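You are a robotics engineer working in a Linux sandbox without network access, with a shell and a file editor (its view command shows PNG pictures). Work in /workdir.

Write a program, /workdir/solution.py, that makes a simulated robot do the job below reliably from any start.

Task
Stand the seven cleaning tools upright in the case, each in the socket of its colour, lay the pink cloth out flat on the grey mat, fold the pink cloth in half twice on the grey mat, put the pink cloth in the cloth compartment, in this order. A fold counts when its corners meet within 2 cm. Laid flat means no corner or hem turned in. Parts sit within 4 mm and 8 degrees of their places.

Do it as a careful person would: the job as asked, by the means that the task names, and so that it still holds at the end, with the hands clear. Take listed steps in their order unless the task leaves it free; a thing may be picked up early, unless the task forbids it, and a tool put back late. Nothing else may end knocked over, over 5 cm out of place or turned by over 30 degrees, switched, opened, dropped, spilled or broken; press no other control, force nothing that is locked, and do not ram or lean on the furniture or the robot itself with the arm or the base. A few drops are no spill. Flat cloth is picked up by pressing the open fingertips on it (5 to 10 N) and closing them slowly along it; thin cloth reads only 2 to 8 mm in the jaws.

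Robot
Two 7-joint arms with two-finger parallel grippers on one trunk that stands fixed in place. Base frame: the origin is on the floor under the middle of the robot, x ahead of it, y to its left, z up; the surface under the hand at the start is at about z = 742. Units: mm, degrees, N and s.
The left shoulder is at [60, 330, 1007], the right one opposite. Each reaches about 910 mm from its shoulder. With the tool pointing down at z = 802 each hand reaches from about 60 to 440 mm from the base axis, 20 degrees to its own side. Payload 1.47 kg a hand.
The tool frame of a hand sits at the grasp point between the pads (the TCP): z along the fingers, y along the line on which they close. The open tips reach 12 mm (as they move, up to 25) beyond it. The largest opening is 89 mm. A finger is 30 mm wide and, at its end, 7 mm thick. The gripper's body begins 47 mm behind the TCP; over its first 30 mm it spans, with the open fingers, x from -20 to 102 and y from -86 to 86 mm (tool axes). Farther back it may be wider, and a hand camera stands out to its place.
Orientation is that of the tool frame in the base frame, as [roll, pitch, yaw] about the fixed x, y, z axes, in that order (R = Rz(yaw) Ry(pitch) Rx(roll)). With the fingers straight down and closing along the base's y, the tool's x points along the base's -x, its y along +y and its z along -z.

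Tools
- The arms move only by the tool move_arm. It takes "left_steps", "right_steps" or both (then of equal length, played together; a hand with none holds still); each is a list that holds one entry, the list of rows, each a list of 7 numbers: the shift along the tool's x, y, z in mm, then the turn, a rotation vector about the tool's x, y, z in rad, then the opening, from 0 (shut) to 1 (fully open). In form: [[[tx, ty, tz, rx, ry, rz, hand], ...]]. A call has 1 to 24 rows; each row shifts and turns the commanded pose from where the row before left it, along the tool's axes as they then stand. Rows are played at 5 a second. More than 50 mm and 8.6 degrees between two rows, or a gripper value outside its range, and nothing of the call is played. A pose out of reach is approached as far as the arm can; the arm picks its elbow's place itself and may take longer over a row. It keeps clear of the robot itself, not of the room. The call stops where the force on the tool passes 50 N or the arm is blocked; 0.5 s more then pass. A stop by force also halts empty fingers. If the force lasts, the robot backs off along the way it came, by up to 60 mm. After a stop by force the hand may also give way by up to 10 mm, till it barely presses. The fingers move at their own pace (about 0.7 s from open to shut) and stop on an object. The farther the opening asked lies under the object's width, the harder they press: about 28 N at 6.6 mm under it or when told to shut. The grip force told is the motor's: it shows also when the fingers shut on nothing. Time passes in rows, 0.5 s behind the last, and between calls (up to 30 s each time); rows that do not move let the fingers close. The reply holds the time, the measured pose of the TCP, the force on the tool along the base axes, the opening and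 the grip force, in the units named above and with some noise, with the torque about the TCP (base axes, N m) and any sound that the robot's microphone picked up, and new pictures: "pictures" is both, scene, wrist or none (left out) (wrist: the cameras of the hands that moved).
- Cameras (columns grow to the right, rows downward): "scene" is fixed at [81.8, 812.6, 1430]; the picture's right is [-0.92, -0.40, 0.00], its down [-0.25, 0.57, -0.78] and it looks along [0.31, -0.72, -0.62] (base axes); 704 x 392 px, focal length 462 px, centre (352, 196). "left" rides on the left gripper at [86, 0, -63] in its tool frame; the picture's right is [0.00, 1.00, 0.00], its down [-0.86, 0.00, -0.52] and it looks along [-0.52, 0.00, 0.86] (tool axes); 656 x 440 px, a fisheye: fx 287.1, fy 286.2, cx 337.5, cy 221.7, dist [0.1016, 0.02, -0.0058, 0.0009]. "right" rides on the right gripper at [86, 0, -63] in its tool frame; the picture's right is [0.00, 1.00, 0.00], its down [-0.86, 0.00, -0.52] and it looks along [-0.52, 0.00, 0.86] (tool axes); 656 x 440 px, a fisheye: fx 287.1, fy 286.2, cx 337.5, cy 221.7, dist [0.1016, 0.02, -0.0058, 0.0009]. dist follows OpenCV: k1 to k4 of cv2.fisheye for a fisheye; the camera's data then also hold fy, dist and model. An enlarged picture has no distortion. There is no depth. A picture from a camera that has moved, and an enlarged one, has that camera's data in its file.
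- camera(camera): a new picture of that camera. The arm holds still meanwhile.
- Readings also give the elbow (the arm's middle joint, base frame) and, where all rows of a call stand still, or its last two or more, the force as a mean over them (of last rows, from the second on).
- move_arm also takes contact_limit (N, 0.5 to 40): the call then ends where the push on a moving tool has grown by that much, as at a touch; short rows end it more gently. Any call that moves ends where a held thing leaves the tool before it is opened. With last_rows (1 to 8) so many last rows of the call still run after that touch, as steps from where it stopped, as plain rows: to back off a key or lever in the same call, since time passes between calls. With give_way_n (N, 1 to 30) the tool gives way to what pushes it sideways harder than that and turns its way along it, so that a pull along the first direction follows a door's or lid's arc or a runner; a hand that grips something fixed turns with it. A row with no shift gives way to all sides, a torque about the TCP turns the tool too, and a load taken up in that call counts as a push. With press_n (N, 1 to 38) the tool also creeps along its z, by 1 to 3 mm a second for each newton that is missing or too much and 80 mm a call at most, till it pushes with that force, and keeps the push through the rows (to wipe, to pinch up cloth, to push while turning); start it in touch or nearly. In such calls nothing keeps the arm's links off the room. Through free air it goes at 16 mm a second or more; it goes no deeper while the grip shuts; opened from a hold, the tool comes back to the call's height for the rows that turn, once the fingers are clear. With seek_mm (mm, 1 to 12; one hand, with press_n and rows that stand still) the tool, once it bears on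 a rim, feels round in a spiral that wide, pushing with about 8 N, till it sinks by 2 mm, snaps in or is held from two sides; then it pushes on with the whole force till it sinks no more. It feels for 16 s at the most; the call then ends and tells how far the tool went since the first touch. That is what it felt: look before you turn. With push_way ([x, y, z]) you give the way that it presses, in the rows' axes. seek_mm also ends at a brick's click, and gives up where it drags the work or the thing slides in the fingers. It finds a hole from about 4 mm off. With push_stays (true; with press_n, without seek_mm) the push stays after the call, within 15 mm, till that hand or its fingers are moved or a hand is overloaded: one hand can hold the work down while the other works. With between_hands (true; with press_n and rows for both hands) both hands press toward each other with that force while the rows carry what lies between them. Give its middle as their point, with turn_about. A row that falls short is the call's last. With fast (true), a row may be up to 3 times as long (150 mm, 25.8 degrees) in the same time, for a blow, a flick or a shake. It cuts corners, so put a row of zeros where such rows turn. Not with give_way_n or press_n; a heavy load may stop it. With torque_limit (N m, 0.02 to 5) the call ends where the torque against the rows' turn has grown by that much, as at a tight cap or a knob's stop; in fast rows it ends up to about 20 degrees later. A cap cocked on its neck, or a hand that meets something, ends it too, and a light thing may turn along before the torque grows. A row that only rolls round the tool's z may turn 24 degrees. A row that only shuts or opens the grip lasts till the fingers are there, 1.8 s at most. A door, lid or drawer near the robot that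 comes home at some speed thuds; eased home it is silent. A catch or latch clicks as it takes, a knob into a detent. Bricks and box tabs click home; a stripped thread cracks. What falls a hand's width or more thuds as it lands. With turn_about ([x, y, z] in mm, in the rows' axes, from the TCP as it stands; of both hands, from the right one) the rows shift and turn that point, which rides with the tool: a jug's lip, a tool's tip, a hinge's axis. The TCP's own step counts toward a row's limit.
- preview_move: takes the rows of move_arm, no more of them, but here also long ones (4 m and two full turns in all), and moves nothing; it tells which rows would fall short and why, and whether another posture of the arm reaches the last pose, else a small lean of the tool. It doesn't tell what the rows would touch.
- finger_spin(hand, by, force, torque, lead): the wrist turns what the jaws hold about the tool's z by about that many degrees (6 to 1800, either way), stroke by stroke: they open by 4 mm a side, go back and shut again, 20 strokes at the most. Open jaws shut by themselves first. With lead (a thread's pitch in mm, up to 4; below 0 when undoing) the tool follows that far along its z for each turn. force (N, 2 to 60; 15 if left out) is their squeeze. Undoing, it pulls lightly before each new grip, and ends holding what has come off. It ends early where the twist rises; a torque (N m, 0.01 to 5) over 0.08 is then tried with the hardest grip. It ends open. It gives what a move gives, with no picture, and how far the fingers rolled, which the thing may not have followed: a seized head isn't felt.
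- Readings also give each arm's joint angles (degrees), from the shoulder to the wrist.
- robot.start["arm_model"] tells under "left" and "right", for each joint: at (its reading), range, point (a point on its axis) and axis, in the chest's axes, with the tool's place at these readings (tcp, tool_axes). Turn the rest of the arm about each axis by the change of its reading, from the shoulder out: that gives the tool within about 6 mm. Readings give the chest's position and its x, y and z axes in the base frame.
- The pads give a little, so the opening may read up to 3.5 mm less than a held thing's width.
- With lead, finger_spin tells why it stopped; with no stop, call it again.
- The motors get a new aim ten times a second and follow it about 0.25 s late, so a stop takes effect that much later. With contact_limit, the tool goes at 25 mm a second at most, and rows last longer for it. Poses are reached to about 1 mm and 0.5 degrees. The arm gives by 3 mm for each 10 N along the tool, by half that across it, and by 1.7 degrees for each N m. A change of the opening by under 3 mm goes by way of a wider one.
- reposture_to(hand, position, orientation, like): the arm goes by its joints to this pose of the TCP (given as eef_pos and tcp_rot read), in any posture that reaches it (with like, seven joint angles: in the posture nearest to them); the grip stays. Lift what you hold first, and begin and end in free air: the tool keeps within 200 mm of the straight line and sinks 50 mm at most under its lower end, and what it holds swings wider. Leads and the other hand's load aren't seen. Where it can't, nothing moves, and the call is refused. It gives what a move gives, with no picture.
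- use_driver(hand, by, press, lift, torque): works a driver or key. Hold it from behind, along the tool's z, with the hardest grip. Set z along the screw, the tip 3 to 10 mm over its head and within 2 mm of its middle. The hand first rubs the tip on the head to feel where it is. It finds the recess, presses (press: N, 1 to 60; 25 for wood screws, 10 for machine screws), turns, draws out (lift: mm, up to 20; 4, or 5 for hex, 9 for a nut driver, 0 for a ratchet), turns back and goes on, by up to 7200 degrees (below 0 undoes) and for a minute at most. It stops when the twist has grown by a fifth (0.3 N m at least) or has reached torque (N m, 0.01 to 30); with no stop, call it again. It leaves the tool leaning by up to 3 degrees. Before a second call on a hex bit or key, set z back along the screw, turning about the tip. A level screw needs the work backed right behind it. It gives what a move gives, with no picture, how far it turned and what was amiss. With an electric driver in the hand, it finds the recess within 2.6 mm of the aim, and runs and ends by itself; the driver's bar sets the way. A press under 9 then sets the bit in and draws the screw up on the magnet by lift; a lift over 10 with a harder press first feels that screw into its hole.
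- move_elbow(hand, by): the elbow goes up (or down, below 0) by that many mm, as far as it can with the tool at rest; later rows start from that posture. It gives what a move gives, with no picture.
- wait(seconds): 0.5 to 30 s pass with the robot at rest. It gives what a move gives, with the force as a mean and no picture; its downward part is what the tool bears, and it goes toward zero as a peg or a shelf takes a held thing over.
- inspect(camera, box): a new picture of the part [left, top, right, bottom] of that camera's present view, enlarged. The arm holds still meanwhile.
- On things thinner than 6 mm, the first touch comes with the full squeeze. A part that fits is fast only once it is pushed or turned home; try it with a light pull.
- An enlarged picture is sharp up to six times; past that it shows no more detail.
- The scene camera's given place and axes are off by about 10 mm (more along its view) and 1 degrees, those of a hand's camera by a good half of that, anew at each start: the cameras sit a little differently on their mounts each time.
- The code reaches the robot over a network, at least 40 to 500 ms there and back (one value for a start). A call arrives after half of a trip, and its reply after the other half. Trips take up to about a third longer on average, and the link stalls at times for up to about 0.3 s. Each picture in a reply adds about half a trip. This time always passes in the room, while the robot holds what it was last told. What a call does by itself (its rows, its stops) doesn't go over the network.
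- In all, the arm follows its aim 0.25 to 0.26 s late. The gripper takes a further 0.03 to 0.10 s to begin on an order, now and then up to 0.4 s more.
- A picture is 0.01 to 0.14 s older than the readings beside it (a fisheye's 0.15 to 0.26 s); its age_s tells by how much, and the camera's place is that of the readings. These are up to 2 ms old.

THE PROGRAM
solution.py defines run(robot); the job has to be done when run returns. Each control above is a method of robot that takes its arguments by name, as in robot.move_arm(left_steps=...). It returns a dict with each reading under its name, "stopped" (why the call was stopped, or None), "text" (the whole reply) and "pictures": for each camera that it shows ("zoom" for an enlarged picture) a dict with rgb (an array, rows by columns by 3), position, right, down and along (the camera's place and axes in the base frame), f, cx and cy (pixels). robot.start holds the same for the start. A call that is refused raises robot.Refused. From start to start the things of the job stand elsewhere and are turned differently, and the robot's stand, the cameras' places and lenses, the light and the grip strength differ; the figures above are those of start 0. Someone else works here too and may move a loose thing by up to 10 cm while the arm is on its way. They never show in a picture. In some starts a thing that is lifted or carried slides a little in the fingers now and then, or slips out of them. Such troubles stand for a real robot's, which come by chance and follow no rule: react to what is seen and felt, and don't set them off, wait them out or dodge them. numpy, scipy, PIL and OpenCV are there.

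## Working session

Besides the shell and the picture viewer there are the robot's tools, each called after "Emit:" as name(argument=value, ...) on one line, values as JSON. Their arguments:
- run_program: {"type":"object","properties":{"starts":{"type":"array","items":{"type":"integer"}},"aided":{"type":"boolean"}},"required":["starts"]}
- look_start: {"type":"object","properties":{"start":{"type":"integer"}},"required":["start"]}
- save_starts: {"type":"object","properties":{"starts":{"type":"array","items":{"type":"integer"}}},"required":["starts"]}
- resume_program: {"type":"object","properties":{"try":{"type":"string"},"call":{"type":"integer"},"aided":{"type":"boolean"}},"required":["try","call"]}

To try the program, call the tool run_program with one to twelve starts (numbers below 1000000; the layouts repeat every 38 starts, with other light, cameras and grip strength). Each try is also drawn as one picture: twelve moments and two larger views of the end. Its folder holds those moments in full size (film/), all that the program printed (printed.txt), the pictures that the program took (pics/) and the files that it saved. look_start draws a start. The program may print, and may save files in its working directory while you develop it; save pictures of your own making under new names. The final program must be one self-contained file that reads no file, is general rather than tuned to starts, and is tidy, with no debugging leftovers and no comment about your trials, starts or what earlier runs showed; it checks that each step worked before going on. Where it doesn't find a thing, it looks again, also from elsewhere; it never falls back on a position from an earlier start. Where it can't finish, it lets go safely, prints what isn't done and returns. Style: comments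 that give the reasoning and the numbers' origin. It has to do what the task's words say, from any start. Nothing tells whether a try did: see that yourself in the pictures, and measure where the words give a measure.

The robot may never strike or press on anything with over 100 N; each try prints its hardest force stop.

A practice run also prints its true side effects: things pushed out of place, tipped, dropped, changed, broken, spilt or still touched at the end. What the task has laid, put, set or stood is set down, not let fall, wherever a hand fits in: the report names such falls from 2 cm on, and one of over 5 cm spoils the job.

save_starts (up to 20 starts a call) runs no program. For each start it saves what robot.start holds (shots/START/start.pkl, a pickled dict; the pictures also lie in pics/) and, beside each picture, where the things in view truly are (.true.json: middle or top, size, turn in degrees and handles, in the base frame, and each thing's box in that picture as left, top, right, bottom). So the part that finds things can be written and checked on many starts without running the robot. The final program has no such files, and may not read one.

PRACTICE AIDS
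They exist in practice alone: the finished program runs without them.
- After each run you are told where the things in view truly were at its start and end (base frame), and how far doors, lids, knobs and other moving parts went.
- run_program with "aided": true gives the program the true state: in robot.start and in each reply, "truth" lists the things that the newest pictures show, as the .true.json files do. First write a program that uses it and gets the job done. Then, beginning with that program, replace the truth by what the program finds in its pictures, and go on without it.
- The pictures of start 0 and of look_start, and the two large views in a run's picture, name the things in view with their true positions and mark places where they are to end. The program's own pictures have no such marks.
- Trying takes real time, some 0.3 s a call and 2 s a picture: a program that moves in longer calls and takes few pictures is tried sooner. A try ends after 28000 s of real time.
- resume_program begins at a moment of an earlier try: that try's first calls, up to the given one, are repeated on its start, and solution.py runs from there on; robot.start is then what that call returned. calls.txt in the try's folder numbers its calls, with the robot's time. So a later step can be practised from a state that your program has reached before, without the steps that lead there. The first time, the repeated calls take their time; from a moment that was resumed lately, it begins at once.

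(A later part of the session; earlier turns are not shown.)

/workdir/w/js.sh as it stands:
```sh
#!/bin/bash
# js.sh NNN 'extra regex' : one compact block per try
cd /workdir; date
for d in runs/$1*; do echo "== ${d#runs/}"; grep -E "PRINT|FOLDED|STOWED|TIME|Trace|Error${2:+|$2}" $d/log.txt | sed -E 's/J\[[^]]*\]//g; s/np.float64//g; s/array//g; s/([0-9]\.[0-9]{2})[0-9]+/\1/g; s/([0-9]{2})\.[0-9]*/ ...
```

Emit:
run_program(starts=[38,51,55,60,54,39,42,44,46,65,73,57], aided=true)

```text
start 38: the program ran to its end; ended at 1098 s after 634 calls; force stops 0; side effects: none; picture: runs/081_start38/film.png
truly, at the start (base frame, mm): black kit case middle [540.0, 179.0, 755.0], turned 2.0 degrees; blue screen spray middle [298.0, 127.0, 788.0], turned -58.0 degrees; red air duster middle [310.0, 374.0, 792.0], turned -61.0 degrees; purple dropper bottle middle [314.0, 265.0, 779.0], turned 150.0 degrees; yellow keyboard brush middle [262.0, 317.0, 783.0], turned -74.0 degrees; green gel pot middle [362.0, 463.0, 768.0], turned -102.0 degrees; orange swab tube middle [295.0, 69.0, 782.0], turned -18.0 degrees; teal lens pen middle [287.0, 18.0, 780.0], turned -5.0 degrees; pink cloth middle [400.0, -199.0, 762.0], its own corners [[334.0, -134.0, 757.0], [370.0, -204.0, 743.0], [356.0, -232.0, 774.0], [461.0, -152.0, 743.0]], 22% lying open; grey mat top [410.0, -155.0, 742.0], turned -90.0 degrees; cloth compartment top [595.0, 181.0, 746.0], turned 2.0 degrees; light switch rocker middle [736.0, -330.0, 1143.0], turned to 7.0 degrees (shut -7.0, open 7.0)
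truly, at the end (base frame, mm): black kit case middle [538.0, 177.0, 755.0], turned 3.0 degrees; blue screen spray middle [414.0, 233.0, 794.0], turned -23.0 degrees; red air duster middle [415.0, 171.0, 798.0], turned -19.0 degrees; purple dropper bottle middle [419.0, 107.0, 785.0], turned 86.0 degrees; yellow keyboard brush middle [466.0, 243.0, 789.0], turned -56.0 degrees; green gel pot middle [467.0, 197.0, 774.0], turned -141.0 degrees; orange swab tube middle [471.0, 147.0, 788.0], turned -43.0 degrees; teal lens pen middle [474.0, 103.0, 784.0], turned 35.0 degrees; pink cloth middle [598.0, 177.0, 752.0], its own corners [[659.0, 251.0, 748.0], [658.0, 246.0, 753.0], [657.0, 248.0, 757.0], [652.0, 245.0, 758.0]], 26% lying open; grey mat top [410.0, -155.0, 742.0], turned -90.0 degrees; cloth compartment top [593.0, 180.0, 746.0], turned 3.0 degrees; light switch rocker middle [736.0, -330.0, 1143.0], turned to 7.0 degrees (shut -7.0, open 7.0); teal t-shirt middle [238.0, 836.0, 784.0], its own corners (two of the hem, then the upper outer ends) [[145.0, 828.0, 744.0], [249.0, 855.0, 742.0], [158.0, 708.0, 752.0], [170.0, 896.0, 741.0]], the middle of its top edge [349.0, 804.0, 744.0], 12% lying open
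truly, parts that move: light switch rocker turns from -7 (shut) to 7 (open) degrees: 7 at the start, 7 to 7 on the way, 7 at the end

start 51: the program ran to its end; ended at 916 s after 555 calls; force stops 1, the hardest at 50 N; side effects: none; picture: runs/081_start51/film.png
truly, at the start (base frame, mm): black kit case middle [453.0, 232.0, 755.0], turned 76.0 degrees; blue screen spray middle [208.0, 323.0, 788.0], turned -143.0 degrees; red air duster middle [268.0, 383.0, 792.0], turned 92.0 degrees; purple dropper bottle middle [267.0, -41.0, 781.0], turned 11.0 degrees; yellow keyboard brush middle [278.0, 230.0, 783.0], turned -114.0 degrees; green gel pot middle [246.0, 460.0, 768.0], turned -11.0 degrees; orange swab tube middle [226.0, 146.0, 782.0], turned 165.0 degrees; teal lens pen middle [368.0, 444.0, 778.0], turned -131.0 degrees; pink cloth middle [458.0, -181.0, 762.0], its own corners [[370.0, -141.0, 752.0], [430.0, -186.0, 743.0], [493.0, -313.0, 749.0], [516.0, -101.0, 743.0]], 32% lying open; grey mat top [410.0, -155.0, 742.0], turned -90.0 degrees; cloth compartment top [466.0, 285.0, 746.0], turned 76.0 degrees; light switch rocker middle [736.0, -330.0, 1143.0], turned to 7.0 degrees (shut -7.0, open 7.0)
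truly, at the end (base frame, mm): black kit case middle [454.0, 231.0, 755.0], turned 74.0 degrees; blue screen spray middle [361.0, 130.0, 794.0], turned -166.0 degrees; red air duster middle [419.0, 113.0, 798.0], turned 31.0 degrees; purple dropper bottle middle [481.0, 97.0, 785.0], turned 43.0 degrees; yellow keyboard brush middle [368.0, 184.0, 789.0], turned 167.0 degrees; green gel pot middle [414.0, 171.0, 774.0], turned -16.0 degrees; orange swab tube middle [460.0, 158.0, 788.0], turned 94.0 degrees; teal lens pen middle [502.0, 146.0, 784.0], turned 140.0 degrees; pink cloth middle [466.0, 284.0, 754.0], its own corners [[421.0, 365.0, 748.0], [422.0, 362.0, 750.0], [426.0, 362.0, 758.0], [427.0, 357.0, 747.0]], 23% lying open; grey mat top [410.0, -155.0, 742.0], turned -90.0 degrees; cloth compartment top [469.0, 284.0, 746.0], turned 74.0 degrees; light switch rocker middle [736.0, -330.0, 1143.0], turned to 7.0 degrees (shut -7.0, open 7.0); teal t-shirt middle [238.0, 836.0, 784.0], its own corners (two of the hem, then the upper outer ends) [[145.0, 828.0, 744.0], [249.0, 855.0, 742.0], [158.0, 708.0, 752.0], [170.0, 896.0, 741.0]], the middle of its top edge [349.0, 804.0, 744.0], 12% lying open
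truly, parts that move: light switch rocker turns from -7 (shut) to 7 (open) degrees: 7 at the start, 7 to 7 on the way, 7 at the end

start 55: the program ran to its end; ended at 726 s after 445 calls; force stops 0; side effects: none; picture: runs/081_start55/film.png
truly, at the start (base frame, mm): black kit case middle [671.0, 318.0, 755.0], turned -41.0 degrees; blue screen spray middle [417.0, 430.0, 788.0], turned 94.0 degrees; red air duster middle [430.0, 203.0, 792.0], turned -61.0 degrees; purple dropper bottle middle [439.0, -44.0, 781.0], turned 37.0 degrees; yellow keyboard brush middle [394.0, 357.0, 783.0], turned -106.0 degrees; green gel pot middle [419.0, 523.0, 768.0], turned -96.0 degrees; orange swab tube middle [489.0, 93.0, 782.0], turned -3.0 degrees; teal lens pen middle [423.0, 139.0, 778.0], turned 175.0 degrees; pink cloth middle [525.0, -74.0, 762.0], its own corners [[440.0, -12.0, 743.0], [513.0, -92.0, 743.0], [486.0, -123.0, 770.0], [533.0, 34.0, 743.0]], 28% lying open; cloth compartment top [713.0, 281.0, 746.0], turned -41.0 degrees; light switch rocker middle [886.0, -280.0, 1143.0], turned to 7.0 degrees (shut -7.0, open 7.0)
truly, at the end (base frame, mm): black kit case middle [666.0, 313.0, 755.0], turned -40.0 degrees; blue screen spray middle [613.0, 441.0, 794.0], turned 83.0 degrees; red air duster middle [573.0, 394.0, 798.0], turned 28.0 degrees; purple dropper bottle middle [533.0, 345.0, 785.0], turned 78.0 degrees; yellow keyboard brush middle [658.0, 409.0, 789.0], turned -76.0 degrees; green gel pot middle [628.0, 376.0, 774.0], turned -119.0 degrees; orange swab tube middle [596.0, 338.0, 788.0], turned 60.0 degrees; teal lens pen middle [569.0, 306.0, 784.0], turned -149.0 degrees; pink cloth middle [707.0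, 280.0, 754.0], its own corners [[708.0, 189.0, 750.0], [701.0, 195.0, 751.0], [714.0, 189.0, 751.0], [716.0, 187.0, 752.0]], 25% lying open; grey mat top [560.0, -105.0, 742.0], turned -90.0 degrees; cloth compartment top [708.0, 277.0, 746.0], turned -40.0 degrees
truly, parts that move: light switch rocker turns from -7 (shut) to 7 (open) degrees: 7 at the start, 7 to 7 on the way, 7 at the end

start 60: the program ran to its end; ended at 797 s after 429 calls; force stops 0; side effects: none; picture: runs/081_start60/film.png
truly, at the start (base frame, mm): black kit case middle [748.0, 220.0, 755.0], turned 12.0 degrees; blue screen spray middle [466.0, 206.0, 788.0], turned -58.0 degrees; red air duster middle [613.0, 378.0, 792.0], turned 85.0 degrees; purple dropper bottle middle [470.0, 378.0, 779.0], turned 137.0 degrees; yellow keyboard brush middle [520.0, 229.0, 783.0], turned -53.0 degrees; green gel pot middle [457.0, 457.0, 768.0], turned 148.0 degrees; orange swab tube middle [481.0, 85.0, 782.0], turned -151.0 degrees; teal lens pen middle [554.0, 402.0, 778.0], turned -142.0 degrees; pink cloth middle [583.0, -103.0, 762.0], its own corners [[494.0, -73.0, 752.0], [556.0, -118.0, 743.0], [572.0, -158.0, 754.0], [605.0, 0.0, 743.0]], 25% lying open; grey mat top [610.0, -155.0, 742.0], turned -90.0 degrees; cloth compartment top [802.0, 231.0, 746.0], turned 12.0 degrees
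truly, at the end (base frame, mm): black kit case middle [748.0, 221.0, 755.0], turned 12.0 degrees; blue screen spray middle [616.0, 255.0, 794.0], turned -48.0 degrees; red air duster middle [628.0, 194.0, 798.0], turned 24.0 degrees; purple dropper bottle middle [641.0, 133.0, 785.0], turned 112.0 degrees; yellow keyboard brush middle [666.0, 272.0, 789.0], turned -116.0 degrees; green gel pot middle [676.0, 229.0, 774.0], turned 107.0 degrees; orange swab tube middle [686.0, 181.0, 788.0], turned 177.0 degrees; teal lens pen middle [696.0, 138.0, 784.0], turned -167.0 degrees; pink cloth middle [793.0, 235.0, 758.0], its own corners [[836.0, 310.0, 751.0], [800.0, 316.0, 747.0], [852.0, 303.0, 747.0], [841.0, 306.0, 751.0]], 22% lying open; grey mat top [610.0, -155.0, 742.0], turned -90.0 degrees; cloth compartment top [801.0, 232.0, 746.0], turned 12.0 degrees; teal t-shirt middle [439.0, 836.0, 784.0], its own corners (two of the hem, then the upper outer ends) [[345.0, 828.0, 744.0], [449.0, 855.0, 742.0], [358.0, 708.0, 752.0], [370.0, 896.0, 741.0]], the middle of its top edge [549.0, 804.0, 744.0], 12% lying open
truly, parts that move: light switch rocker turns from -7 (shut) to 7 (open) degrees: 7 at the start, 7 to 7 on the way, 7 at the end

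start 54: the program ran to its end; ended at 800 s after 444 calls; force stops 0; side effects: kit cloth is still touched; picture: runs/081_start54/film.png
truly, at the start (base frame, mm): black kit case middle [709.0, 109.0, 755.0], turned 101.0 degrees; blue screen spray middle [519.0, -80.0, 790.0], turned -90.0 degrees; red air duster middle [511.0, 335.0, 792.0], turned -143.0 degrees; purple dropper bottle middle [547.0, 26.0, 779.0], turned -122.0 degrees; yellow keyboard brush middle [517.0, 82.0, 783.0], turned -77.0 degrees; green gel pot middle [645.0, 350.0, 768.0], turned -175.0 degrees; orange swab tube middle [558.0, 207.0, 782.0], turned 16.0 degrees; teal lens pen middle [494.0, 1.0, 778.0], turned 67.0 degrees; pink cloth middle [659.0, -293.0, 764.0], its own corners [[574.0, -268.0, 754.0], [629.0, -322.0, 743.0], [652.0, -365.0, 750.0], [685.0, -213.0, 743.0]], 23% lying open; grey mat top [660.0, -255.0, 742.0], turned -90.0 degrees; cloth compartment top [699.0, 163.0, 746.0], turned 101.0 degrees
truly, at the end (base frame, mm): black kit case middle [709.0, 109.0, 755.0], turned 101.0 degrees; blue screen spray middle [671.0, -22.0, 794.0], turned -49.0 degrees; red air duster middle [731.0, -13.0, 798.0], turned -149.0 degrees; purple dropper bottle middle [793.0, 0.0, 785.0], turned -169.0 degrees; yellow keyboard brush middle [654.0, 27.0, 789.0], turned -40.0 degrees; green gel pot middle [698.0, 37.0, 774.0], turned 159.0 degrees; orange swab tube middle [747.0, 45.0, 788.0], turned 29.0 degrees; teal lens pen middle [790.0, 53.0, 784.0], turned 83.0 degrees; pink cloth middle [519.0, -311.0, 798.0], its own corners [[519.0, -372.0, 743.0], [465.0, -386.0, 828.0], [545.0, -236.0, 743.0], [618.0, -232.0, 752.0]], 22% lying open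; grey mat top [660.0, -255.0, 742.0], turned -90.0 degrees; cloth compartment top [699.0, 163.0, 746.0], turned 101.0 degrees; teal t-shirt middle [488.0, 736.0, 784.0], its own corners (two of the hem, then the upper outer ends) [[395.0, 728.0, 744.0], [499.0, 755.0, 742.0], [408.0, 608.0, 752.0], [420.0, 796.0, 741.0]], the middle of its top edge [599.0, 704.0, 744.0], 12% lying open
truly, parts that move: light switch rocker turns from -7 (shut) to 7 (open) degrees: 7 at the start, 7 to 7 on the way, 7 at the end

start 39: the program ran to its end; ended at 849 s after 491 calls; force stops 0; side effects: none; picture: runs/081_start39/film.png
truly, at the start (base frame, mm): black kit case middle [655.0, 244.0, 755.0], turned -17.0 degrees; blue screen spray middle [418.0, 184.0, 788.0], turned -10.0 degrees; red air duster middle [422.0, 253.0, 792.0], turned 133.0 degrees; purple dropper bottle middle [390.0, 127.0, 779.0], turned -93.0 degrees; yellow keyboard brush middle [484.0, 425.0, 783.0], turned -102.0 degrees; green gel pot middle [545.0, 433.0, 768.0], turned 121.0 degrees; orange swab tube middle [403.0, 461.0, 782.0], turned -68.0 degrees; teal lens pen middle [372.0, 388.0, 778.0], turned 64.0 degrees; pink cloth middle [525.0, -115.0, 762.0], its own corners [[452.0, -50.0, 761.0], [508.0, -105.0, 743.0], [482.0, -160.0, 745.0], [592.0, -44.0, 743.0]], 28% lying open; grey mat top [560.0, -105.0, 742.0], turned -90.0 degrees; cloth compartment top [707.0, 228.0, 746.0], turned -17.0 degrees; light switch rocker middle [886.0, -280.0, 1143.0], turned to 7.0 degrees (shut -7.0, open 7.0)
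truly, at the end (base frame, mm): black kit case middle [655.0, 244.0, 755.0], turned -17.0 degrees; blue screen spray middle [557.0, 339.0, 794.0], turned 27.0 degrees; red air duster middle [539.0, 280.0, 798.0], turned 61.0 degrees; purple dropper bottle middle [521.0, 220.0, 785.0], turned -32.0 degrees; yellow keyboard brush middle [610.0, 331.0, 789.0], turned -44.0 degrees; green gel pot middle [595.0, 287.0, 774.0], turned 105.0 degrees; orange swab tube middle [582.0, 240.0, 788.0], turned -27.0 degrees; teal lens pen middle [569.0, 197.0, 784.0], turned 39.0 degrees; pink cloth middle [482.0, -96.0, 748.0], its own corners [[591.0, -240.0, 743.0], [378.0, -166.0, 743.0], [369.0, 35.0, 743.0], [568.0, -110.0, 745.0]], 63% lying open; grey mat top [560.0, -105.0, 742.0], turned -90.0 degrees; cloth compartment top [707.0, 228.0, 746.0], turned -17.0 degrees; light switch rocker middle [886.0, -280.0, 1143.0], turned to 7.0 degrees (shut -7.0, open 7.0)
truly, parts that move: light switch rocker turns from -7 (shut) to 7 (open) degrees: 7 at the start, 7 to 7 on the way, 7 at the end

start 42: the program ran to its end; ended at 803 s after 432 calls; force stops 0; side effects: none; picture: runs/081_start42/film.png
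truly, at the start (base frame, mm): black kit case middle [718.0, 302.0, 755.0], turned 44.0 degrees; blue screen spray middle [492.0, 196.0, 788.0], turned 156.0 degrees; red air duster middle [598.0, 531.0, 792.0], turned 18.0 degrees; purple dropper bottle middle [480.0, 323.0, 779.0], turned -3.0 degrees; yellow keyboard brush middle [434.0, 333.0, 783.0], turned -75.0 degrees; green gel pot middle [496.0, 499.0, 768.0], turned 178.0 degrees; orange swab tube middle [497.0, 370.0, 782.0], turned 173.0 degrees; teal lens pen middle [446.0, 446.0, 778.0], turned 94.0 degrees; pink cloth middle [662.0, -2.0, 762.0], its own corners [[577.0, 43.0, 750.0], [634.0, -9.0, 743.0], [624.0, -56.0, 754.0], [714.0, 90.0, 743.0]], 24% lying open; grey mat top [610.0, -55.0, 742.0], turned -90.0 degrees; cloth compartment top [757.0, 340.0, 746.0], turned 44.0 degrees
truly, at the end (base frame, mm): black kit case middle [718.0, 302.0, 755.0], turned 44.0 degrees; blue screen spray middle [586.0, 263.0, 794.0], turned -173.0 degrees; red air duster middle [630.0, 216.0, 798.0], turned -22.0 degrees; purple dropper bottle middle [673.0, 172.0, 785.0], turned -45.0 degrees; yellow keyboard brush middle [619.0, 304.0, 789.0], turned -120.0 degrees; green gel pot middle [653.0, 270.0, 774.0], turned 129.0 degrees; orange swab tube middle [686.0, 236.0, 788.0], turned 138.0 degrees; teal lens pen middle [715.0, 205.0, 784.0], turned 78.0 degrees; pink cloth middle [769.0, 340.0, 755.0], its own corners [[771.0, 431.0, 752.0], [762.0, 431.0, 751.0], [758.0, 430.0, 756.0], [771.0, 421.0, 747.0]], 23% lying open; grey mat top [610.0, -55.0, 742.0], turned -90.0 degrees; cloth compartment top [757.0, 340.0, 746.0], turned 44.0 degrees
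truly, parts that move: light switch rocker turns from -7 (shut) to 7 (open) degrees: 7 at the start, 7 to 7 on the way, 7 at the end

start 44: the program ran to its end; ended at 817 s after 469 calls; force stops 0; side effects: kit cloth is still touched; picture: runs/081_start44/film.png
truly, at the start (base frame, mm): black kit case middle [642.0, 361.0, 755.0], turned -20.0 degrees; blue screen spray middle [555.0, 175.0, 788.0], turned -56.0 degrees; red air duster middle [409.0, 535.0, 792.0], turned -123.0 degrees; purple dropper bottle middle [426.0, 171.0, 779.0], turned 4.0 degrees; yellow keyboard brush middle [403.0, 286.0, 783.0], turned -91.0 degrees; green gel pot middle [480.0, 541.0, 768.0], turned 90.0 degrees; orange swab tube middle [367.0, 194.0, 782.0], turned 66.0 degrees; teal lens pen middle [360.0, 439.0, 778.0], turned -130.0 degrees; pink cloth middle [530.0, -26.0, 762.0], its own corners [[474.0, 36.0, 759.0], [523.0, -14.0, 743.0], [469.0, -57.0, 746.0], [604.0, 40.0, 743.0]], 24% lying open; grey mat top [510.0, -55.0, 742.0], turned -90.0 degrees; cloth compartment top [693.0, 342.0, 746.0], turned -20.0 degrees; light switch rocker middle [836.0, -230.0, 1143.0], turned to 7.0 degrees (shut -7.0, open 7.0)
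truly, at the end (base frame, mm): black kit case middle [636.0, 357.0, 755.0], turned -20.0 degrees; blue screen spray middle [541.0, 456.0, 794.0], turned -21.0 degrees; red air duster middle [522.0, 399.0, 798.0], turned -59.0 degrees; purple dropper bottle middle [500.0, 339.0, 785.0], turned 32.0 degrees; yellow keyboard brush middle [595.0, 446.0, 789.0], turned -15.0 degrees; green gel pot middle [577.0, 401.0, 774.0], turned 75.0 degrees; orange swab tube middle [563.0, 356.0, 788.0], turned 142.0 degrees; teal lens pen middle [547.0, 315.0, 784.0], turned -152.0 degrees; pink cloth middle [425.0, 20.0, 755.0], its own corners [[455.0, 25.0, 770.0], [536.0, -23.0, 743.0], [532.0, -5.0, 743.0], [443.0, 13.0, 763.0]], 26% lying open; grey mat top [510.0, -55.0, 742.0], turned -90.0 degrees; cloth compartment top [688.0, 338.0, 746.0], turned -20.0 degrees
truly, parts that move: light switch rocker turns from -7 (shut) to 7 (open) degrees: 7 at the start, 7 to 7 on the way, 7 at the end

start 46: the program ran to its end; ended at 702 s after 427 calls; force stops 0; side effects: none; picture: runs/081_start46/film.png
truly, at the start (base frame, mm): black kit case middle [660.0, 287.0, 755.0], turned -88.0 degrees; blue screen spray middle [466.0, 73.0, 790.0], turned 89.0 degrees; red air duster middle [488.0, 285.0, 792.0], turned -172.0 degrees; purple dropper bottle middle [387.0, 194.0, 779.0], turned -157.0 degrees; yellow keyboard brush middle [446.0, 364.0, 783.0], turned -114.0 degrees; green gel pot middle [430.0, 480.0, 768.0], turned 146.0 degrees; orange swab tube middle [402.0, 25.0, 784.0], turned 153.0 degrees; teal lens pen middle [465.0, 411.0, 778.0], turned 138.0 degrees; pink cloth middle [552.0, -129.0, 761.0], its own corners [[457.0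, -85.0, 760.0], [519.0, -133.0, 743.0], [520.0, -191.0, 755.0], [593.0, -32.0, 743.0]], 28% lying open; grey mat top [560.0, -105.0, 742.0], turned -90.0 degrees; cloth compartment top [662.0, 232.0, 746.0], turned -88.0 degrees
truly, at the end (base frame, mm): black kit case middle [660.0, 287.0, 755.0], turned -88.0 degrees; blue screen spray middle [720.0, 411.0, 794.0], turned 79.0 degrees; red air duster middle [658.0, 409.0, 798.0], turned -145.0 degrees; purple dropper bottle middle [595.0, 406.0, 785.0], turned -126.0 degrees; yellow keyboard brush middle [728.0, 358.0, 789.0], turned -166.0 degrees; green gel pot middle [682.0, 356.0, 774.0], turned 148.0 degrees; orange swab tube middle [633.0, 354.0, 788.0], turned -162.0 degrees; teal lens pen middle [589.0, 353.0, 784.0], turned 164.0 degrees; pink cloth middle [662.0, 230.0, 752.0], its own corners [[719.0, 291.0, 755.0], [727.0, 301.0, 747.0], [734.0, 291.0, 753.0], [722.0, 284.0, 754.0]], 24% lying open; grey mat top [560.0, -105.0, 742.0], turned -90.0 degrees; cloth compartment top [662.0, 232.0, 746.0], turned -88.0 degrees
truly, parts that move: light switch rocker turns from -7 (shut) to 7 (open) degrees: 7 at the start, 7 to 7 on the way, 7 at the end

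start 65: the program ran to its end; ended at 844 s after 413 calls; force stops 0; side effects: none; picture: runs/081_start65/film.png
truly, at the start (base frame, mm): black kit case middle [733.0, 371.0, 755.0], turned 97.0 degrees; blue screen spray middle [535.0, 479.0, 788.0], turned 108.0 degrees; red air duster middle [572.0, 226.0, 792.0], turned -95.0 degrees; purple dropper bottle middle [571.0, 315.0, 779.0], turned -171.0 degrees; yellow keyboard brush middle [520.0, 380.0, 783.0], turned -73.0 degrees; green gel pot middle [505.0, 314.0, 768.0], turned 175.0 degrees; orange swab tube middle [476.0, 245.0, 782.0], turned 89.0 degrees; teal lens pen middle [514.0, 164.0, 778.0], turned -9.0 degrees; pink cloth middle [589.0, -170.0, 765.0], its own corners [[535.0, -95.0, 760.0], [574.0, -154.0, 743.0], [561.0, -210.0, 744.0], [644.0, -94.0, 743.0]], 26% lying open; grey mat top [610.0, -105.0, 742.0], turned -90.0 degrees; cloth compartment top [726.0, 426.0, 746.0], turned 97.0 degrees
truly, at the end (base frame, mm): black kit case middle [733.0, 371.0, 755.0], turned 97.0 degrees; blue screen spray middle [687.0, 242.0, 794.0], turned 55.0 degrees; red air duster middle [748.0, 250.0, 798.0], turned -48.0 degrees; purple dropper bottle middle [810.0, 257.0, 785.0], turned -154.0 degrees; yellow keyboard brush middle [673.0, 295.0, 789.0], turned -75.0 degrees; green gel pot middle [719.0, 300.0, 774.0], turned 153.0 degrees; orange swab tube middle [768.0, 306.0, 788.0], turned 99.0 degrees; teal lens pen middle [809.0, 311.0, 784.0], turned -11.0 degrees; pink cloth middle [538.0, -138.0, 747.0], its own corners [[421.0, -34.0, 743.0], [656.0, -7.0, 743.0], [665.0, -138.0, 745.0], [437.0, -231.0, 743.0]], 66% lying open; grey mat top [610.0, -105.0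, 742.0], turned -90.0 degrees; cloth compartment top [726.0, 426.0, 746.0], turned 97.0 degrees; light switch rocker middle [936.0, -280.0, 1143.0], turned to 7.0 degrees (shut -7.0, open 7.0)
truly, parts that move: light switch rocker turns from -7 (shut) to 7 (open) degrees: 7 at the start, 7 to 7 on the way, 7 at the end

start 73: the program ran to its end; ended at 818 s after 429 calls; force stops 0; side effects: none; picture: runs/081_start73/film.png
truly, at the start (base frame, mm): black kit case middle [667.0, 300.0, 755.0], turned 176.0 degrees; blue screen spray middle [450.0, 218.0, 788.0], turned 147.0 degrees; red air duster middle [452.0, 512.0, 792.0], turned -64.0 degrees; purple dropper bottle middle [440.0, 90.0, 781.0], turned -31.0 degrees; yellow keyboard brush middle [433.0, 290.0, 783.0], turned -84.0 degrees; green gel pot middle [494.0, 447.0, 768.0], turned -127.0 degrees; orange swab tube middle [457.0, 363.0, 782.0], turned 8.0 degrees; teal lens pen middle [533.0, 513.0, 778.0], turned -167.0 degrees; pink cloth middle [587.0, -34.0, 762.0], its own corners [[530.0, 34.0, 755.0], [574.0, -21.0, 743.0], [547.0, -83.0, 753.0], [639.0, 43.0, 743.0]], 26% lying open; grey mat top [560.0, -55.0, 742.0], turned -90.0 degrees; cloth compartment top [612.0, 304.0, 746.0], turned 176.0 degrees
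truly, at the end (base frame, mm): black kit case middle [667.0, 300.0, 755.0], turned 176.0 degrees; blue screen spray middle [785.0, 229.0, 794.0], turned 155.0 degrees; red air duster middle [790.0, 291.0, 798.0], turned -99.0 degrees; purple dropper bottle middle [794.0, 353.0, 785.0], turned -10.0 degrees; yellow keyboard brush middle [732.0, 227.0, 789.0], turned -135.0 degrees; green gel pot middle [734.0, 273.0, 774.0], turned -126.0 degrees; orange swab tube middle [739.0, 322.0, 788.0], turned 72.0 degrees; teal lens pen middle [740.0, 365.0, 784.0], turned 174.0 degrees; pink cloth middle [615.0, 301.0, 753.0], its own corners [[669.0, 237.0, 758.0], [672.0, 226.0, 748.0], [671.0, 233.0, 755.0], [657.0, 228.0, 755.0]], 25% lying open; grey mat top [560.0, -55.0, 742.0], turned -90.0 degrees; cloth compartment top [612.0, 304.0, 746.0], turned 176.0 degrees

start 57: the program ran to its end; ended at 1189 s after 727 calls; force stops 0; side effects: none; picture: runs/081_start57/film.png
truly, at the start (base frame, mm): black kit case middle [659.0, 352.0, 755.0], turned 119.0 degrees; blue screen spray middle [372.0, 205.0, 788.0], turned -168.0 degrees; red air duster middle [423.0, 339.0, 792.0], turned 12.0 degrees; purple dropper bottle middle [349.0, 79.0, 781.0], turned -91.0 degrees; yellow keyboard brush middle [339.0, 393.0, 783.0], turned -73.0 degrees; green gel pot middle [418.0, 459.0, 768.0], turned -41.0 degrees; orange swab tube middle [345.0, 496.0, 782.0], turned 91.0 degrees; teal lens pen middle [425.0, 163.0, 750.0], turned 179.0 degrees; pink cloth middle [496.0, -84.0, 762.0], its own corners [[428.0, -37.0, 759.0], [480.0, -79.0, 743.0], [452.0, -138.0, 744.0], [548.0, 4.0, 743.0]], 26% lying open; grey mat top [510.0, -55.0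, 742.0], turned -90.0 degrees; cloth compartment top [633.0, 401.0, 746.0], turned 119.0 degrees
truly, at the end (base frame, mm): black kit case middle [659.0, 352.0, 755.0], turned 119.0 degrees; blue screen spray middle [663.0, 215.0, 794.0], turned -158.0 degrees; red air duster middle [719.0, 245.0, 798.0], turned 59.0 degrees; purple dropper bottle middle [774.0, 275.0, 785.0], turned -138.0 degrees; yellow keyboard brush middle [634.0, 258.0, 789.0], turned -57.0 degrees; green gel pot middle [671.0, 281.0, 774.0], turned -64.0 degrees; orange swab tube middle [715.0, 303.0, 788.0], turned 87.0 degrees; teal lens pen middle [753.0, 325.0, 784.0], turned 175.0 degrees; pink cloth middle [496.0, -84.0, 762.0], its own corners [[428.0, -37.0, 759.0], [480.0, -79.0, 743.0], [452.0, -138.0, 744.0], [548.0, 4.0, 743.0]], 26% lying open; grey mat top [510.0, -55.0, 742.0], turned -90.0 degrees; cloth compartment top [633.0, 401.0, 746.0], turned 119.0 degrees
truly, parts that move: light switch rocker turns from -7 (shut) to 7 (open) degrees: 7 at the start, 7 to 7 on the way, 7 at the end
```

```bash
cd /workdir; W=110 w/js.sh 081 '\] (ear|anchor|stowed)' | sed -E 's/(FOLDED max [0-9]+).*/\1/' | awk '/^==/{printf "\n%s ",$0; next}{printf "%s ",$0}'
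```

```text
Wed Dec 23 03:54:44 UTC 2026 
== 081_start38 [236] anchor R 1 [437 -265] [292] anchor R -1 [597 -85] [361] anchor R 1 [362 -127] [470] ear 8.2 [285 -322] 2 [482] ear 9.05 [251 -53] 2 [498] ear 6.99 [284 -322] 1 [515] ear 6.25 [284 -321] 0 [557] FOLDED max 14 [573] FOLDED max 19 [617] stowed? [133 123 130 137] [5.5 1.1 1.7 1.8] -13 [617] STOWED True ([4,5,7,7,9,13],[6,11,15,16]) [[70,67],[69,62],[68,64],[62,61]] [634] The kit is packed. 
== 081_start39 [229] anchor R 1 [545 -53] [414] FOLDED max 5 [433] anchor L -1 [441 -42] [491] TIME 
== 081_start42 [232] anchor L 1 [675 65] [354] FOLDED max 12 [370] FOLDED max 12 [415] stowed? [123 120 116 131] [2.2 3.6 3.7 3.7] -9.18 [415] STOWED True ([6,9,11,13,14,18],[10,9,14,5]) [[73,57],[67,63],[63,65],[66,49]] [432] The kit is packed. 
== 081_start44 [233] anchor R 1 [557 32] [352] FOLDED max 11 [369] FOLDED max 15 [414] stowed? [97 152 127 129] [3.9 10 4.2 6.7] 15 [417] stowed? [97 151 127 129] [4.4 10 4.4 6.7] 15 [420] stowed? [97 151 127 129] [4.1 11 4.3 6.8] 14 [423] stowed? [97 152 127 129] [4.2 10 4.3 6.5] 15 [423] STOWED False ([5,19,19,62,65,76],[9,5,5,5]) [[68,-37],[64,29],[51,-46],[67,-34]] [460] anchor R -1 [452 73] [469] TIME 
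== 081_start46 [232] anchor R 1 [557 -59] [350] FOLDED max 12 [366] FOLDED max 11 [410] stowed? [136 123 131 120] [2.7 15 2.2 1.4] -16 [410] STOWED True ([7,13,13,15,15,19],[13,5,11,12]) [[-59,58],[-69,67],[-58,73],[-52,61]] [427] The kit is packed. 
== 081_start51 [239] anchor R -1 [475 -273] [312] ear 8.36 [267 -319] 2 [338] Setback: stopped in row 4 (R hand): the force on the tool passed its limit at 50 N (the readings are fro [417] ear 8.31 [281 -305] 1 [434] ear 9.32 [280 -299] 0 [476] FOLDED max 21 [493] FOLDED max 21 [538] stowed? [120 136 120 127] [3.2 4.5 6.5 1.2] -20 [538] STOWED True ([3,7,8,10,11,12],[6,8,16,5]) [[65,66],[63,64],[64,60],[59,58]] [555] The kit is packed. 
== 081_start54 [237] anchor R 1 [672 -222] [249] Setback: stopped in row 6 (R hand): the held thing L the tool; the commanded pose is now the measured on [269] anchor R 1 [617 -152] [302] Setback: the second hand found no place on the cloth [327] anchor R 1 [552 -272] [343] Setback: the cloth hangs bunched up [369] anchor R 1 [634 -391] [402] Setback: the second hand found no place on the cloth [427] anchor R 1 [711 -239] [444] TIME 
== 081_start55 [92] Setback: the purple dropper bottle has L the fingers [247] anchor R -1 [572 13] [364] FOLDED max 27 [381] FOLDED max 24 [428] stowed? [124 129 137 133] [4.5 0.2 4.3 4.4] -18 [428] STOWED True ([3,6,8,9,14,17],[8,9,9,10]) [[58,-67],[49,-67],[63,-63],[66,-63]] [445] The kit is packed. 
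== 081_start57 [80] Setback: the purple dropper bottle is no longer where it was [292] Setback: the teal lens pen is not between the fingers [335] Setback: the teal lens pen is not between the fingers [378] Setback: the teal lens pen is not between the fingers [422] Setback: the teal lens pen is not between the fingers [465] Setback: the teal lens pen is not between the fingers [508] Setback: the teal lens pen is not between the fingers [552] Setback: the teal lens pen is not between the fingers [595] Setback: the teal lens pen is not between the fingers [637] Setback: the teal lens pen is not between the fingers [680] Setback: the teal lens pen is not between the fingers [723] Setback: the teal lens pen is not between the fingers [727] Not done: stand the teal lens pen in its socket; lay the cloth out flat and fold it; fold it a second ti 
== 081_start60 [233] anchor R 1 [571 -32] [351] FOLDED max 8 [368] FOLDED max 16 [412] stowed? [124 110 137 123] [3.6 1.8 12 2.4] -11 [412] STOWED True ([6,12,17,36,42,53],[9,5,5,9]) [[50,70],[16,83],[65,60],[54,65]] [429] The kit is packed. 
== 081_start65 [232] anchor R 1 [604 -113] [288] anchor R 1 [623 13] [357] anchor R 1 [600 8.8] [413] TIME 
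== 081_start73 [231] anchor R 1 [598 24] [348] FOLDED max 13 [366] FOLDED max 14 [412] stowed? [123 125 122 140] [9.8 1.7 1.5 1.8] -15 [412] STOWED True ([5,9,14,15,15,16],[16,6,13,13]) [[-60,62],[-64,72],[-63,65],[-49,71]] [429] The kit is packed. 
```

```bash
cd /workdir; S="38 42 44 46 51 55 60 73"; for s in $S; do echo == $s; grep -E "\] (FOLDED|stow |hang|folded\? |pinched l)" runs/081_start$s/log.txt | tail -7 | sed -E 's/np.float64//g; s/([0-9]\.[0-9])[0-9]+/\1/g; s/, /,/g; s/^\[[0-9]* [0-9]*s\] //; s/\(0.0\),?//g; s/ corner.*//' | cut -c1-100 | tr '\n' ';'; echo; done; python3 w/mont.py 8 240 $(for s in $S; do ls runs/081_start$s/s0*.png | tail -1; done) $(for s in $S; do n=$(grep -m1 "stowed?" runs/081_start$s/log.txt | cut -d' ' -f1 | tr -d '['); ls runs/081_start$s/o0$n.png; done)
```

```text
== 38
FOLDED max 14 [[-103,60,1],[-100,51,12],[-102,-215,-9],[-104,-209,-15]] top 17.0;folded? 1 [132.9 273.6 141.2 274. ] [9.6 7.  1.7 4.3];FOLDED max 19 [[-103,60,1],[-101,53,11],[-96,64,12],[-97,57,19]] top 29.0;folded? 2 [144.3 139.1 136.6 144.1] [1.6 2.5 0.4 4.6];stow -49.6 -131.9 -135.0 1 [] [];pinched l 6.0;hang max 15 [[89,0,286],[99,0,299],[91,3,299],[97,4,299]] top 303.0;
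== 42
FOLDED max 12 [[-161,61,7],[-159,-208,10],[-164,-214,0],[-158,62,1]] top 15.0;folded? 1 [126.3 278.7 126.4 275. ] [3.6 3.7 1.5 2.9];FOLDED max 12 [[-161,62,3],[-160,54,4],[-162,58,12],[-158,62,1]] top 24.0;folded? 2 [129.1 139.2 127.  140.2] [2.7 1.1 1.9 3. ];stow -48.8 -90.8 -135.0 1 [] [(15.0),(9.0),(6.0),];pinched l 6.2;hang max 30 [[86,-4,299],[89,0,299],[90,-2,314],[91,-2,284]] top 314.0;
== 44
folded? 1 [125.7 276.1 123.5 277.4] [8.  2.8 1.6 8.3];FOLDED max 15 [[-123,63,12],[-123,59,1],[-114,70,1],[-123,59,8]] top 30.0;folded? 2 [127.9 137.4 132.1 146.4] [1.8 0.5 0.2 6. ];stow -49.6 114.6 135.0 1 [] [];pinched l 4.7;hang max 20 [[93,2,303],[76,-40,64],[94,4,283],[96,3,288]] top 303.0;pinched l 9.0;
== 46
FOLDED max 12 [[-162,-214,-2],[-160,62,1],[-157,64,5],[-153,-206,-1]] top 19.0;folded? 1 [125.4 270.4 127.3 272.9] [5.9 1.5 0.3 5.2];FOLDED max 11 [[-158,59,9],[-160,62,1],[-158,64,5],[-155,54,8]] top 24.0;folded? 2 [129.6 138.5 126.8 140.4] [1.8 1.2 0.2 2.9];stow -50.1 -133.7 -45.0 1 [] [];pinched l 3.6;hang max 18 [[93,1,304],[88,0,286],[87,1,295],[98,1,297]] top 309.0;
== 51
FOLDED max 21 [[-103,62,4],[-100,-212,5],[-88,-220,-11],[-103,53,2]] top 21.0;folded? 1 [131.7 279.6 125.8 274.9] [ 2.5 10.3  0.2  2.4];FOLDED max 21 [[-102,74,1],[-106,65,3],[-96,71,9],[-104,53,2]] top 30.0;folded? 2 [129.4 140.7 130.  147.4] [6.5 1.7 6.4 6.9];stow -48.4 -60.5 -135.0 1 [] [];pinched l 3.0;hang max 28 [[91,-1,295],[97,0,301],[99,2,311],[98,-2,283]] top 311.0;
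== 55
FOLDED max 27 [[-175,55,1],[-151,57,14],[-161,-211,-10],[-160,-215,-16]] top 25.0;folded? 1 [126.1 287.  135.9 265.8] [ 8.1 11.5  2.2  6.6];FOLDED max 24 [[-175,55,1],[-153,59,12],[-169,56,13],[-169,56,16]] top 33.0;folded? 2 [142.8 141.3 139.  143. ] [2.2 4.2 1.1 3.9];stow -46.0 94.3 135.0 1 [] [];pinched l 4.1;hang max 12 [[88,2,293],[100,2,287],[91,2,296],[90,0,293]] top 305.0;
== 60
FOLDED max 8 [[-162,-213,-9],[-160,58,1],[-160,64,6],[-161,-207,-3]] top 16.0;folded? 1 [124.4 278.4 126.1 273.1] [4.5 2.4 1.2 2.8];FOLDED max 16 [[-162,61,17],[-160,58,1],[-161,63,7],[-163,57,15]] top 17.0;folded? 2 [129.3 138.6 132.1 141.7] [2.8 0.9 1.9 1.6];stow -47.4 -123.1 -135.0 1 [(10.0)] [(5.9),(11.9)];pinched l 5.5;hang max 7 [[88,-1,292],[77,-32,96],[90,2,286],[89,-1,291]] top 319.0;
== 73
FOLDED max 13 [[-169,-210,-6],[-160,67,1],[-156,60,3],[-156,-209,-7]] top 13.0;folded? 1 [128.  270.1 125.6 279.6] [8.1 0.9 1.1 3.2];FOLDED max 14 [[-163,62,3],[-161,64,1],[-157,60,3],[-152,66,11]] top 28.0;folded? 2 [127.5 132.2 133.  146.8] [4.8 2.  3.9 5.4];stow -49.2 131.2 -45.0 1 [] [];pinched l 5.2;hang max 19 [[93,-2,306],[95,0,287],[97,-1,298],[100,0,297]] top 312.0;
```

View /workdir/w/a.png

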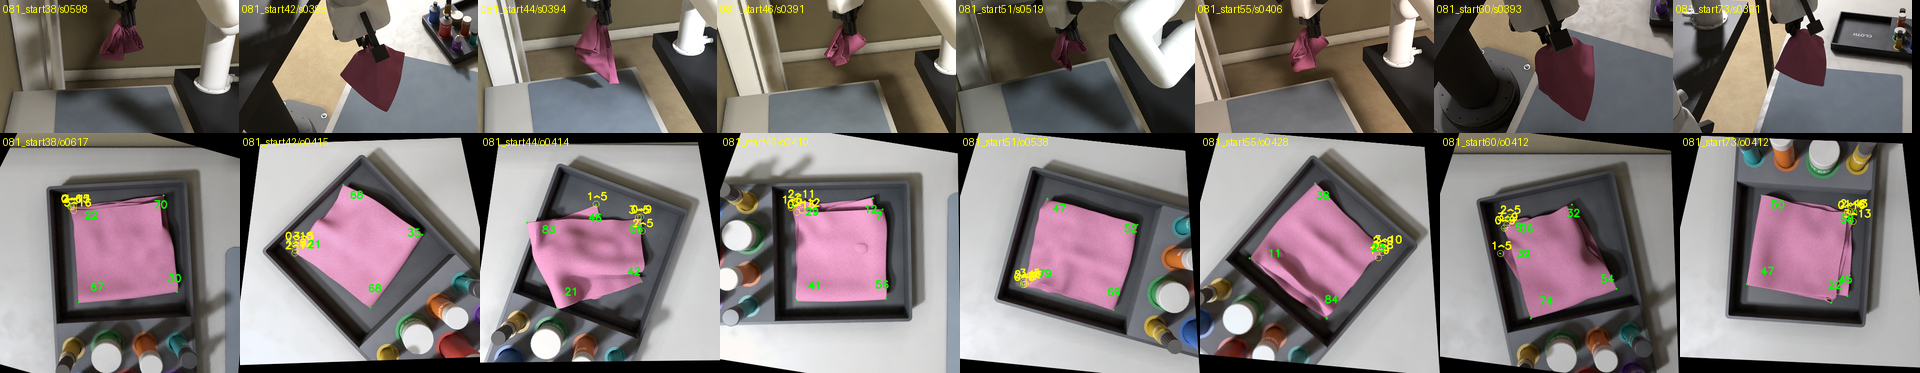

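```bash
cd /workdir; F=""; for s in 55 39 51 38; do f=runs/081_start$s/log.txt; n=$(grep -E "\] fold \[" $f | head -1 | cut -d' ' -f1 | tr -d '['); m=$(grep -E "\] folded\? 1" $f | head -1| cut -d' ' -f1 | tr -d '['); F="$F runs/081_start$s/o0$n.png runs/081_start$s/o0$m.png"; echo == $s; awk -v n=$n -v m=$m '{k=substr($1,2)+0} k>=n && k<=m' $f | grep -E "flat\?|pinched|ONCE|folded\?|outline|12 \{'press" | sed -E 's/J\[[^]]*\]//g; s/ +/ /g; s/, /,/g; s/^\[[0-9]* [0-9]*s\] //' | cut -c1-210; done; python3 w/mont.py 4 470 $F
```

```text
== 55
outline area 1.02 open 1.0 top 755.0 truth [[676,50,746],[410,34,755],[414,-239,743],[683,-226,743]]
flat? 1.02 [271.8 280.9 280.7 276.7] [0.3 3.2 3.2 4. ]
. e_arm 12 {'press_n': 8.0} 32r L [540.6 25.3 770.5] F[-0.3 -0.4 9.1] M[-6 -4 1] rot[12. -0.7] g9.8/26 R [ 551.1 -213. 770.8] F[-1.4 0. 9.3] M[12 3 -1] rot[11.9 0.1] g4.3/8 
pinched l 9.5 corner [-17.7 98.1 13.5]
pinched r 3.7 corner [-31.1 104.2 23.3]
ONCE max 27 [[126,-130,1],[102,-131,14],[112,140,2],[110,144,1]] top 31.0
ONCE max 28 [[123,-131,1],[98,-133,14],[109,136,-9],[108,141,-15]] top 28.0
outline area 0.47 open 0.49 top 767.0 truth [[383,-49,743],[407,-47,756],[397,-315,732],[398,-319,726]]
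folded? 1 [126.1 287. 135.9 265.8] [ 8.1 11.5 2.2 6.6]
== 39
outline area 1.02 open 1.0 top 753.0 truth [[702,-242,753],[720,30,750],[444,46,743],[431,-228,743]]
flat? 1.02 [273.2 280.3 278.8 277.2] [5.2 0.3 1.2 0.6]
. e_arm 12 {'press_n': 8.0} 34r L [582.2 19.6 770.3] F[1.9 0. 8. ] M[10 -3 2] rot[12.1 -0.9] g6.3/3 R [ 567.1 -222.7 770.6] F[-4.3 1.1 6.2] M[14 2 3] rot[12.3 -0.4] g2.8/10 
pinched l 3.4 corner [ -25.9 -106.4 14.9]
pinched r 2.8 corner [ -23.5 -102. 25. ]
ONCE max 4 [[110,137,1],[112,-139,1],[110,-139,3],[108,134,3]] top 33.0
ONCE max 5 [[109,135,-11],[110,-140,1],[108,-139,3],[106,132,-7]] top 33.0
outline area 0.48 open 0.49 top 767.0 truth [[398,-315,729],[397,-42,743],[399,-43,745],[401,-314,734]]
folded? 1 [143.2 270.9 123. 276.9] [12.4 5.6 0.8 3.6]
flat? 0.48 [143.2 270.9 123. 276.9] [12.4 5.6 0.8 3.6]
== 51
outline area 1.02 open 1.0 top 751.0 truth [[254,-36,743],[281,-307,751],[553,-285,744],[530,-12,743]]
flat? 1.02 [272.1 280. 277.7 277.6] [3.3 2.8 2.1 0.3]
. e_arm 12 {'press_n': 8.0} 35r L [397.2 -41.4 770.6] F[3. 0.5 7.5] M[12 -8 6] rot[12.6 -0.6] g5.3/5 R [ 417.3 -284.6 770.2] F[-1.2 0.4 8.4] M[ 6 -3 1] rot[11.7 0. ] g7.0/5 
pinched l 2.9 corner [ -19.2 -103.6 22.9]
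pinched r 3.6 corner [-31.1 90.2 25.2]
ONCE max 21 [[110,-139,4],[109,132,10],[95,146,1],[110,-131,2]] top 26.0
ONCE max 20 [[111,-139,4],[108,134,6],[94,146,-4],[112,-130,2]] top 25.0
outline area 0.47 open 0.47 top 763.0 truth [[308,-92,746],[311,-366,747],[323,-374,731],[308,-101,744]]
folded? 1 [131.7 279.6 125.8 274.9] [ 2.5 10.3 0.2 2.4]
== 38
outline area 1.0 open 0.98 top 756.0 truth [[515,-7,748],[251,-54,751],[284,-322,743],[551,-272,756]]
flat? 1.0 [276.4 269.2 277.6 275.5] [2.9 1.5 1.7 1.9]
. e_arm 12 {'press_n': 8.0} 32r L [384.6 -49.6 770.5] F[-1.4 -0.2 8.5] M[-7 -5 -6] rot[12.5 0. ] g2.3/28 R [ 415.8 -280.8 770.6] F[-5. -2.8 16.4] M[-11 10 6] rot[-11.6 0.1] g4.2/5 
pinched l 2.3 corner [-21.1 100.7 16.4]
pinched r 4.2 corner [ 22.7 -102.9 11.7]
ONCE max 14 [[112,-138,1],[108,-129,12],[108,138,3],[112,138,1]] top 31.0
ONCE max 14 [[111,-137,1],[108,-128,12],[109,139,-8],[111,133,-14]] top 33.0
outline area 0.49 open 0.5 top 759.0 truth [[307,-94,743],[310,-103,754],[308,-369,733],[306,-363,727]]
folded? 1 [132.9 273.6 141.2 274. ] [9.6 7. 1.7 4.3]
```

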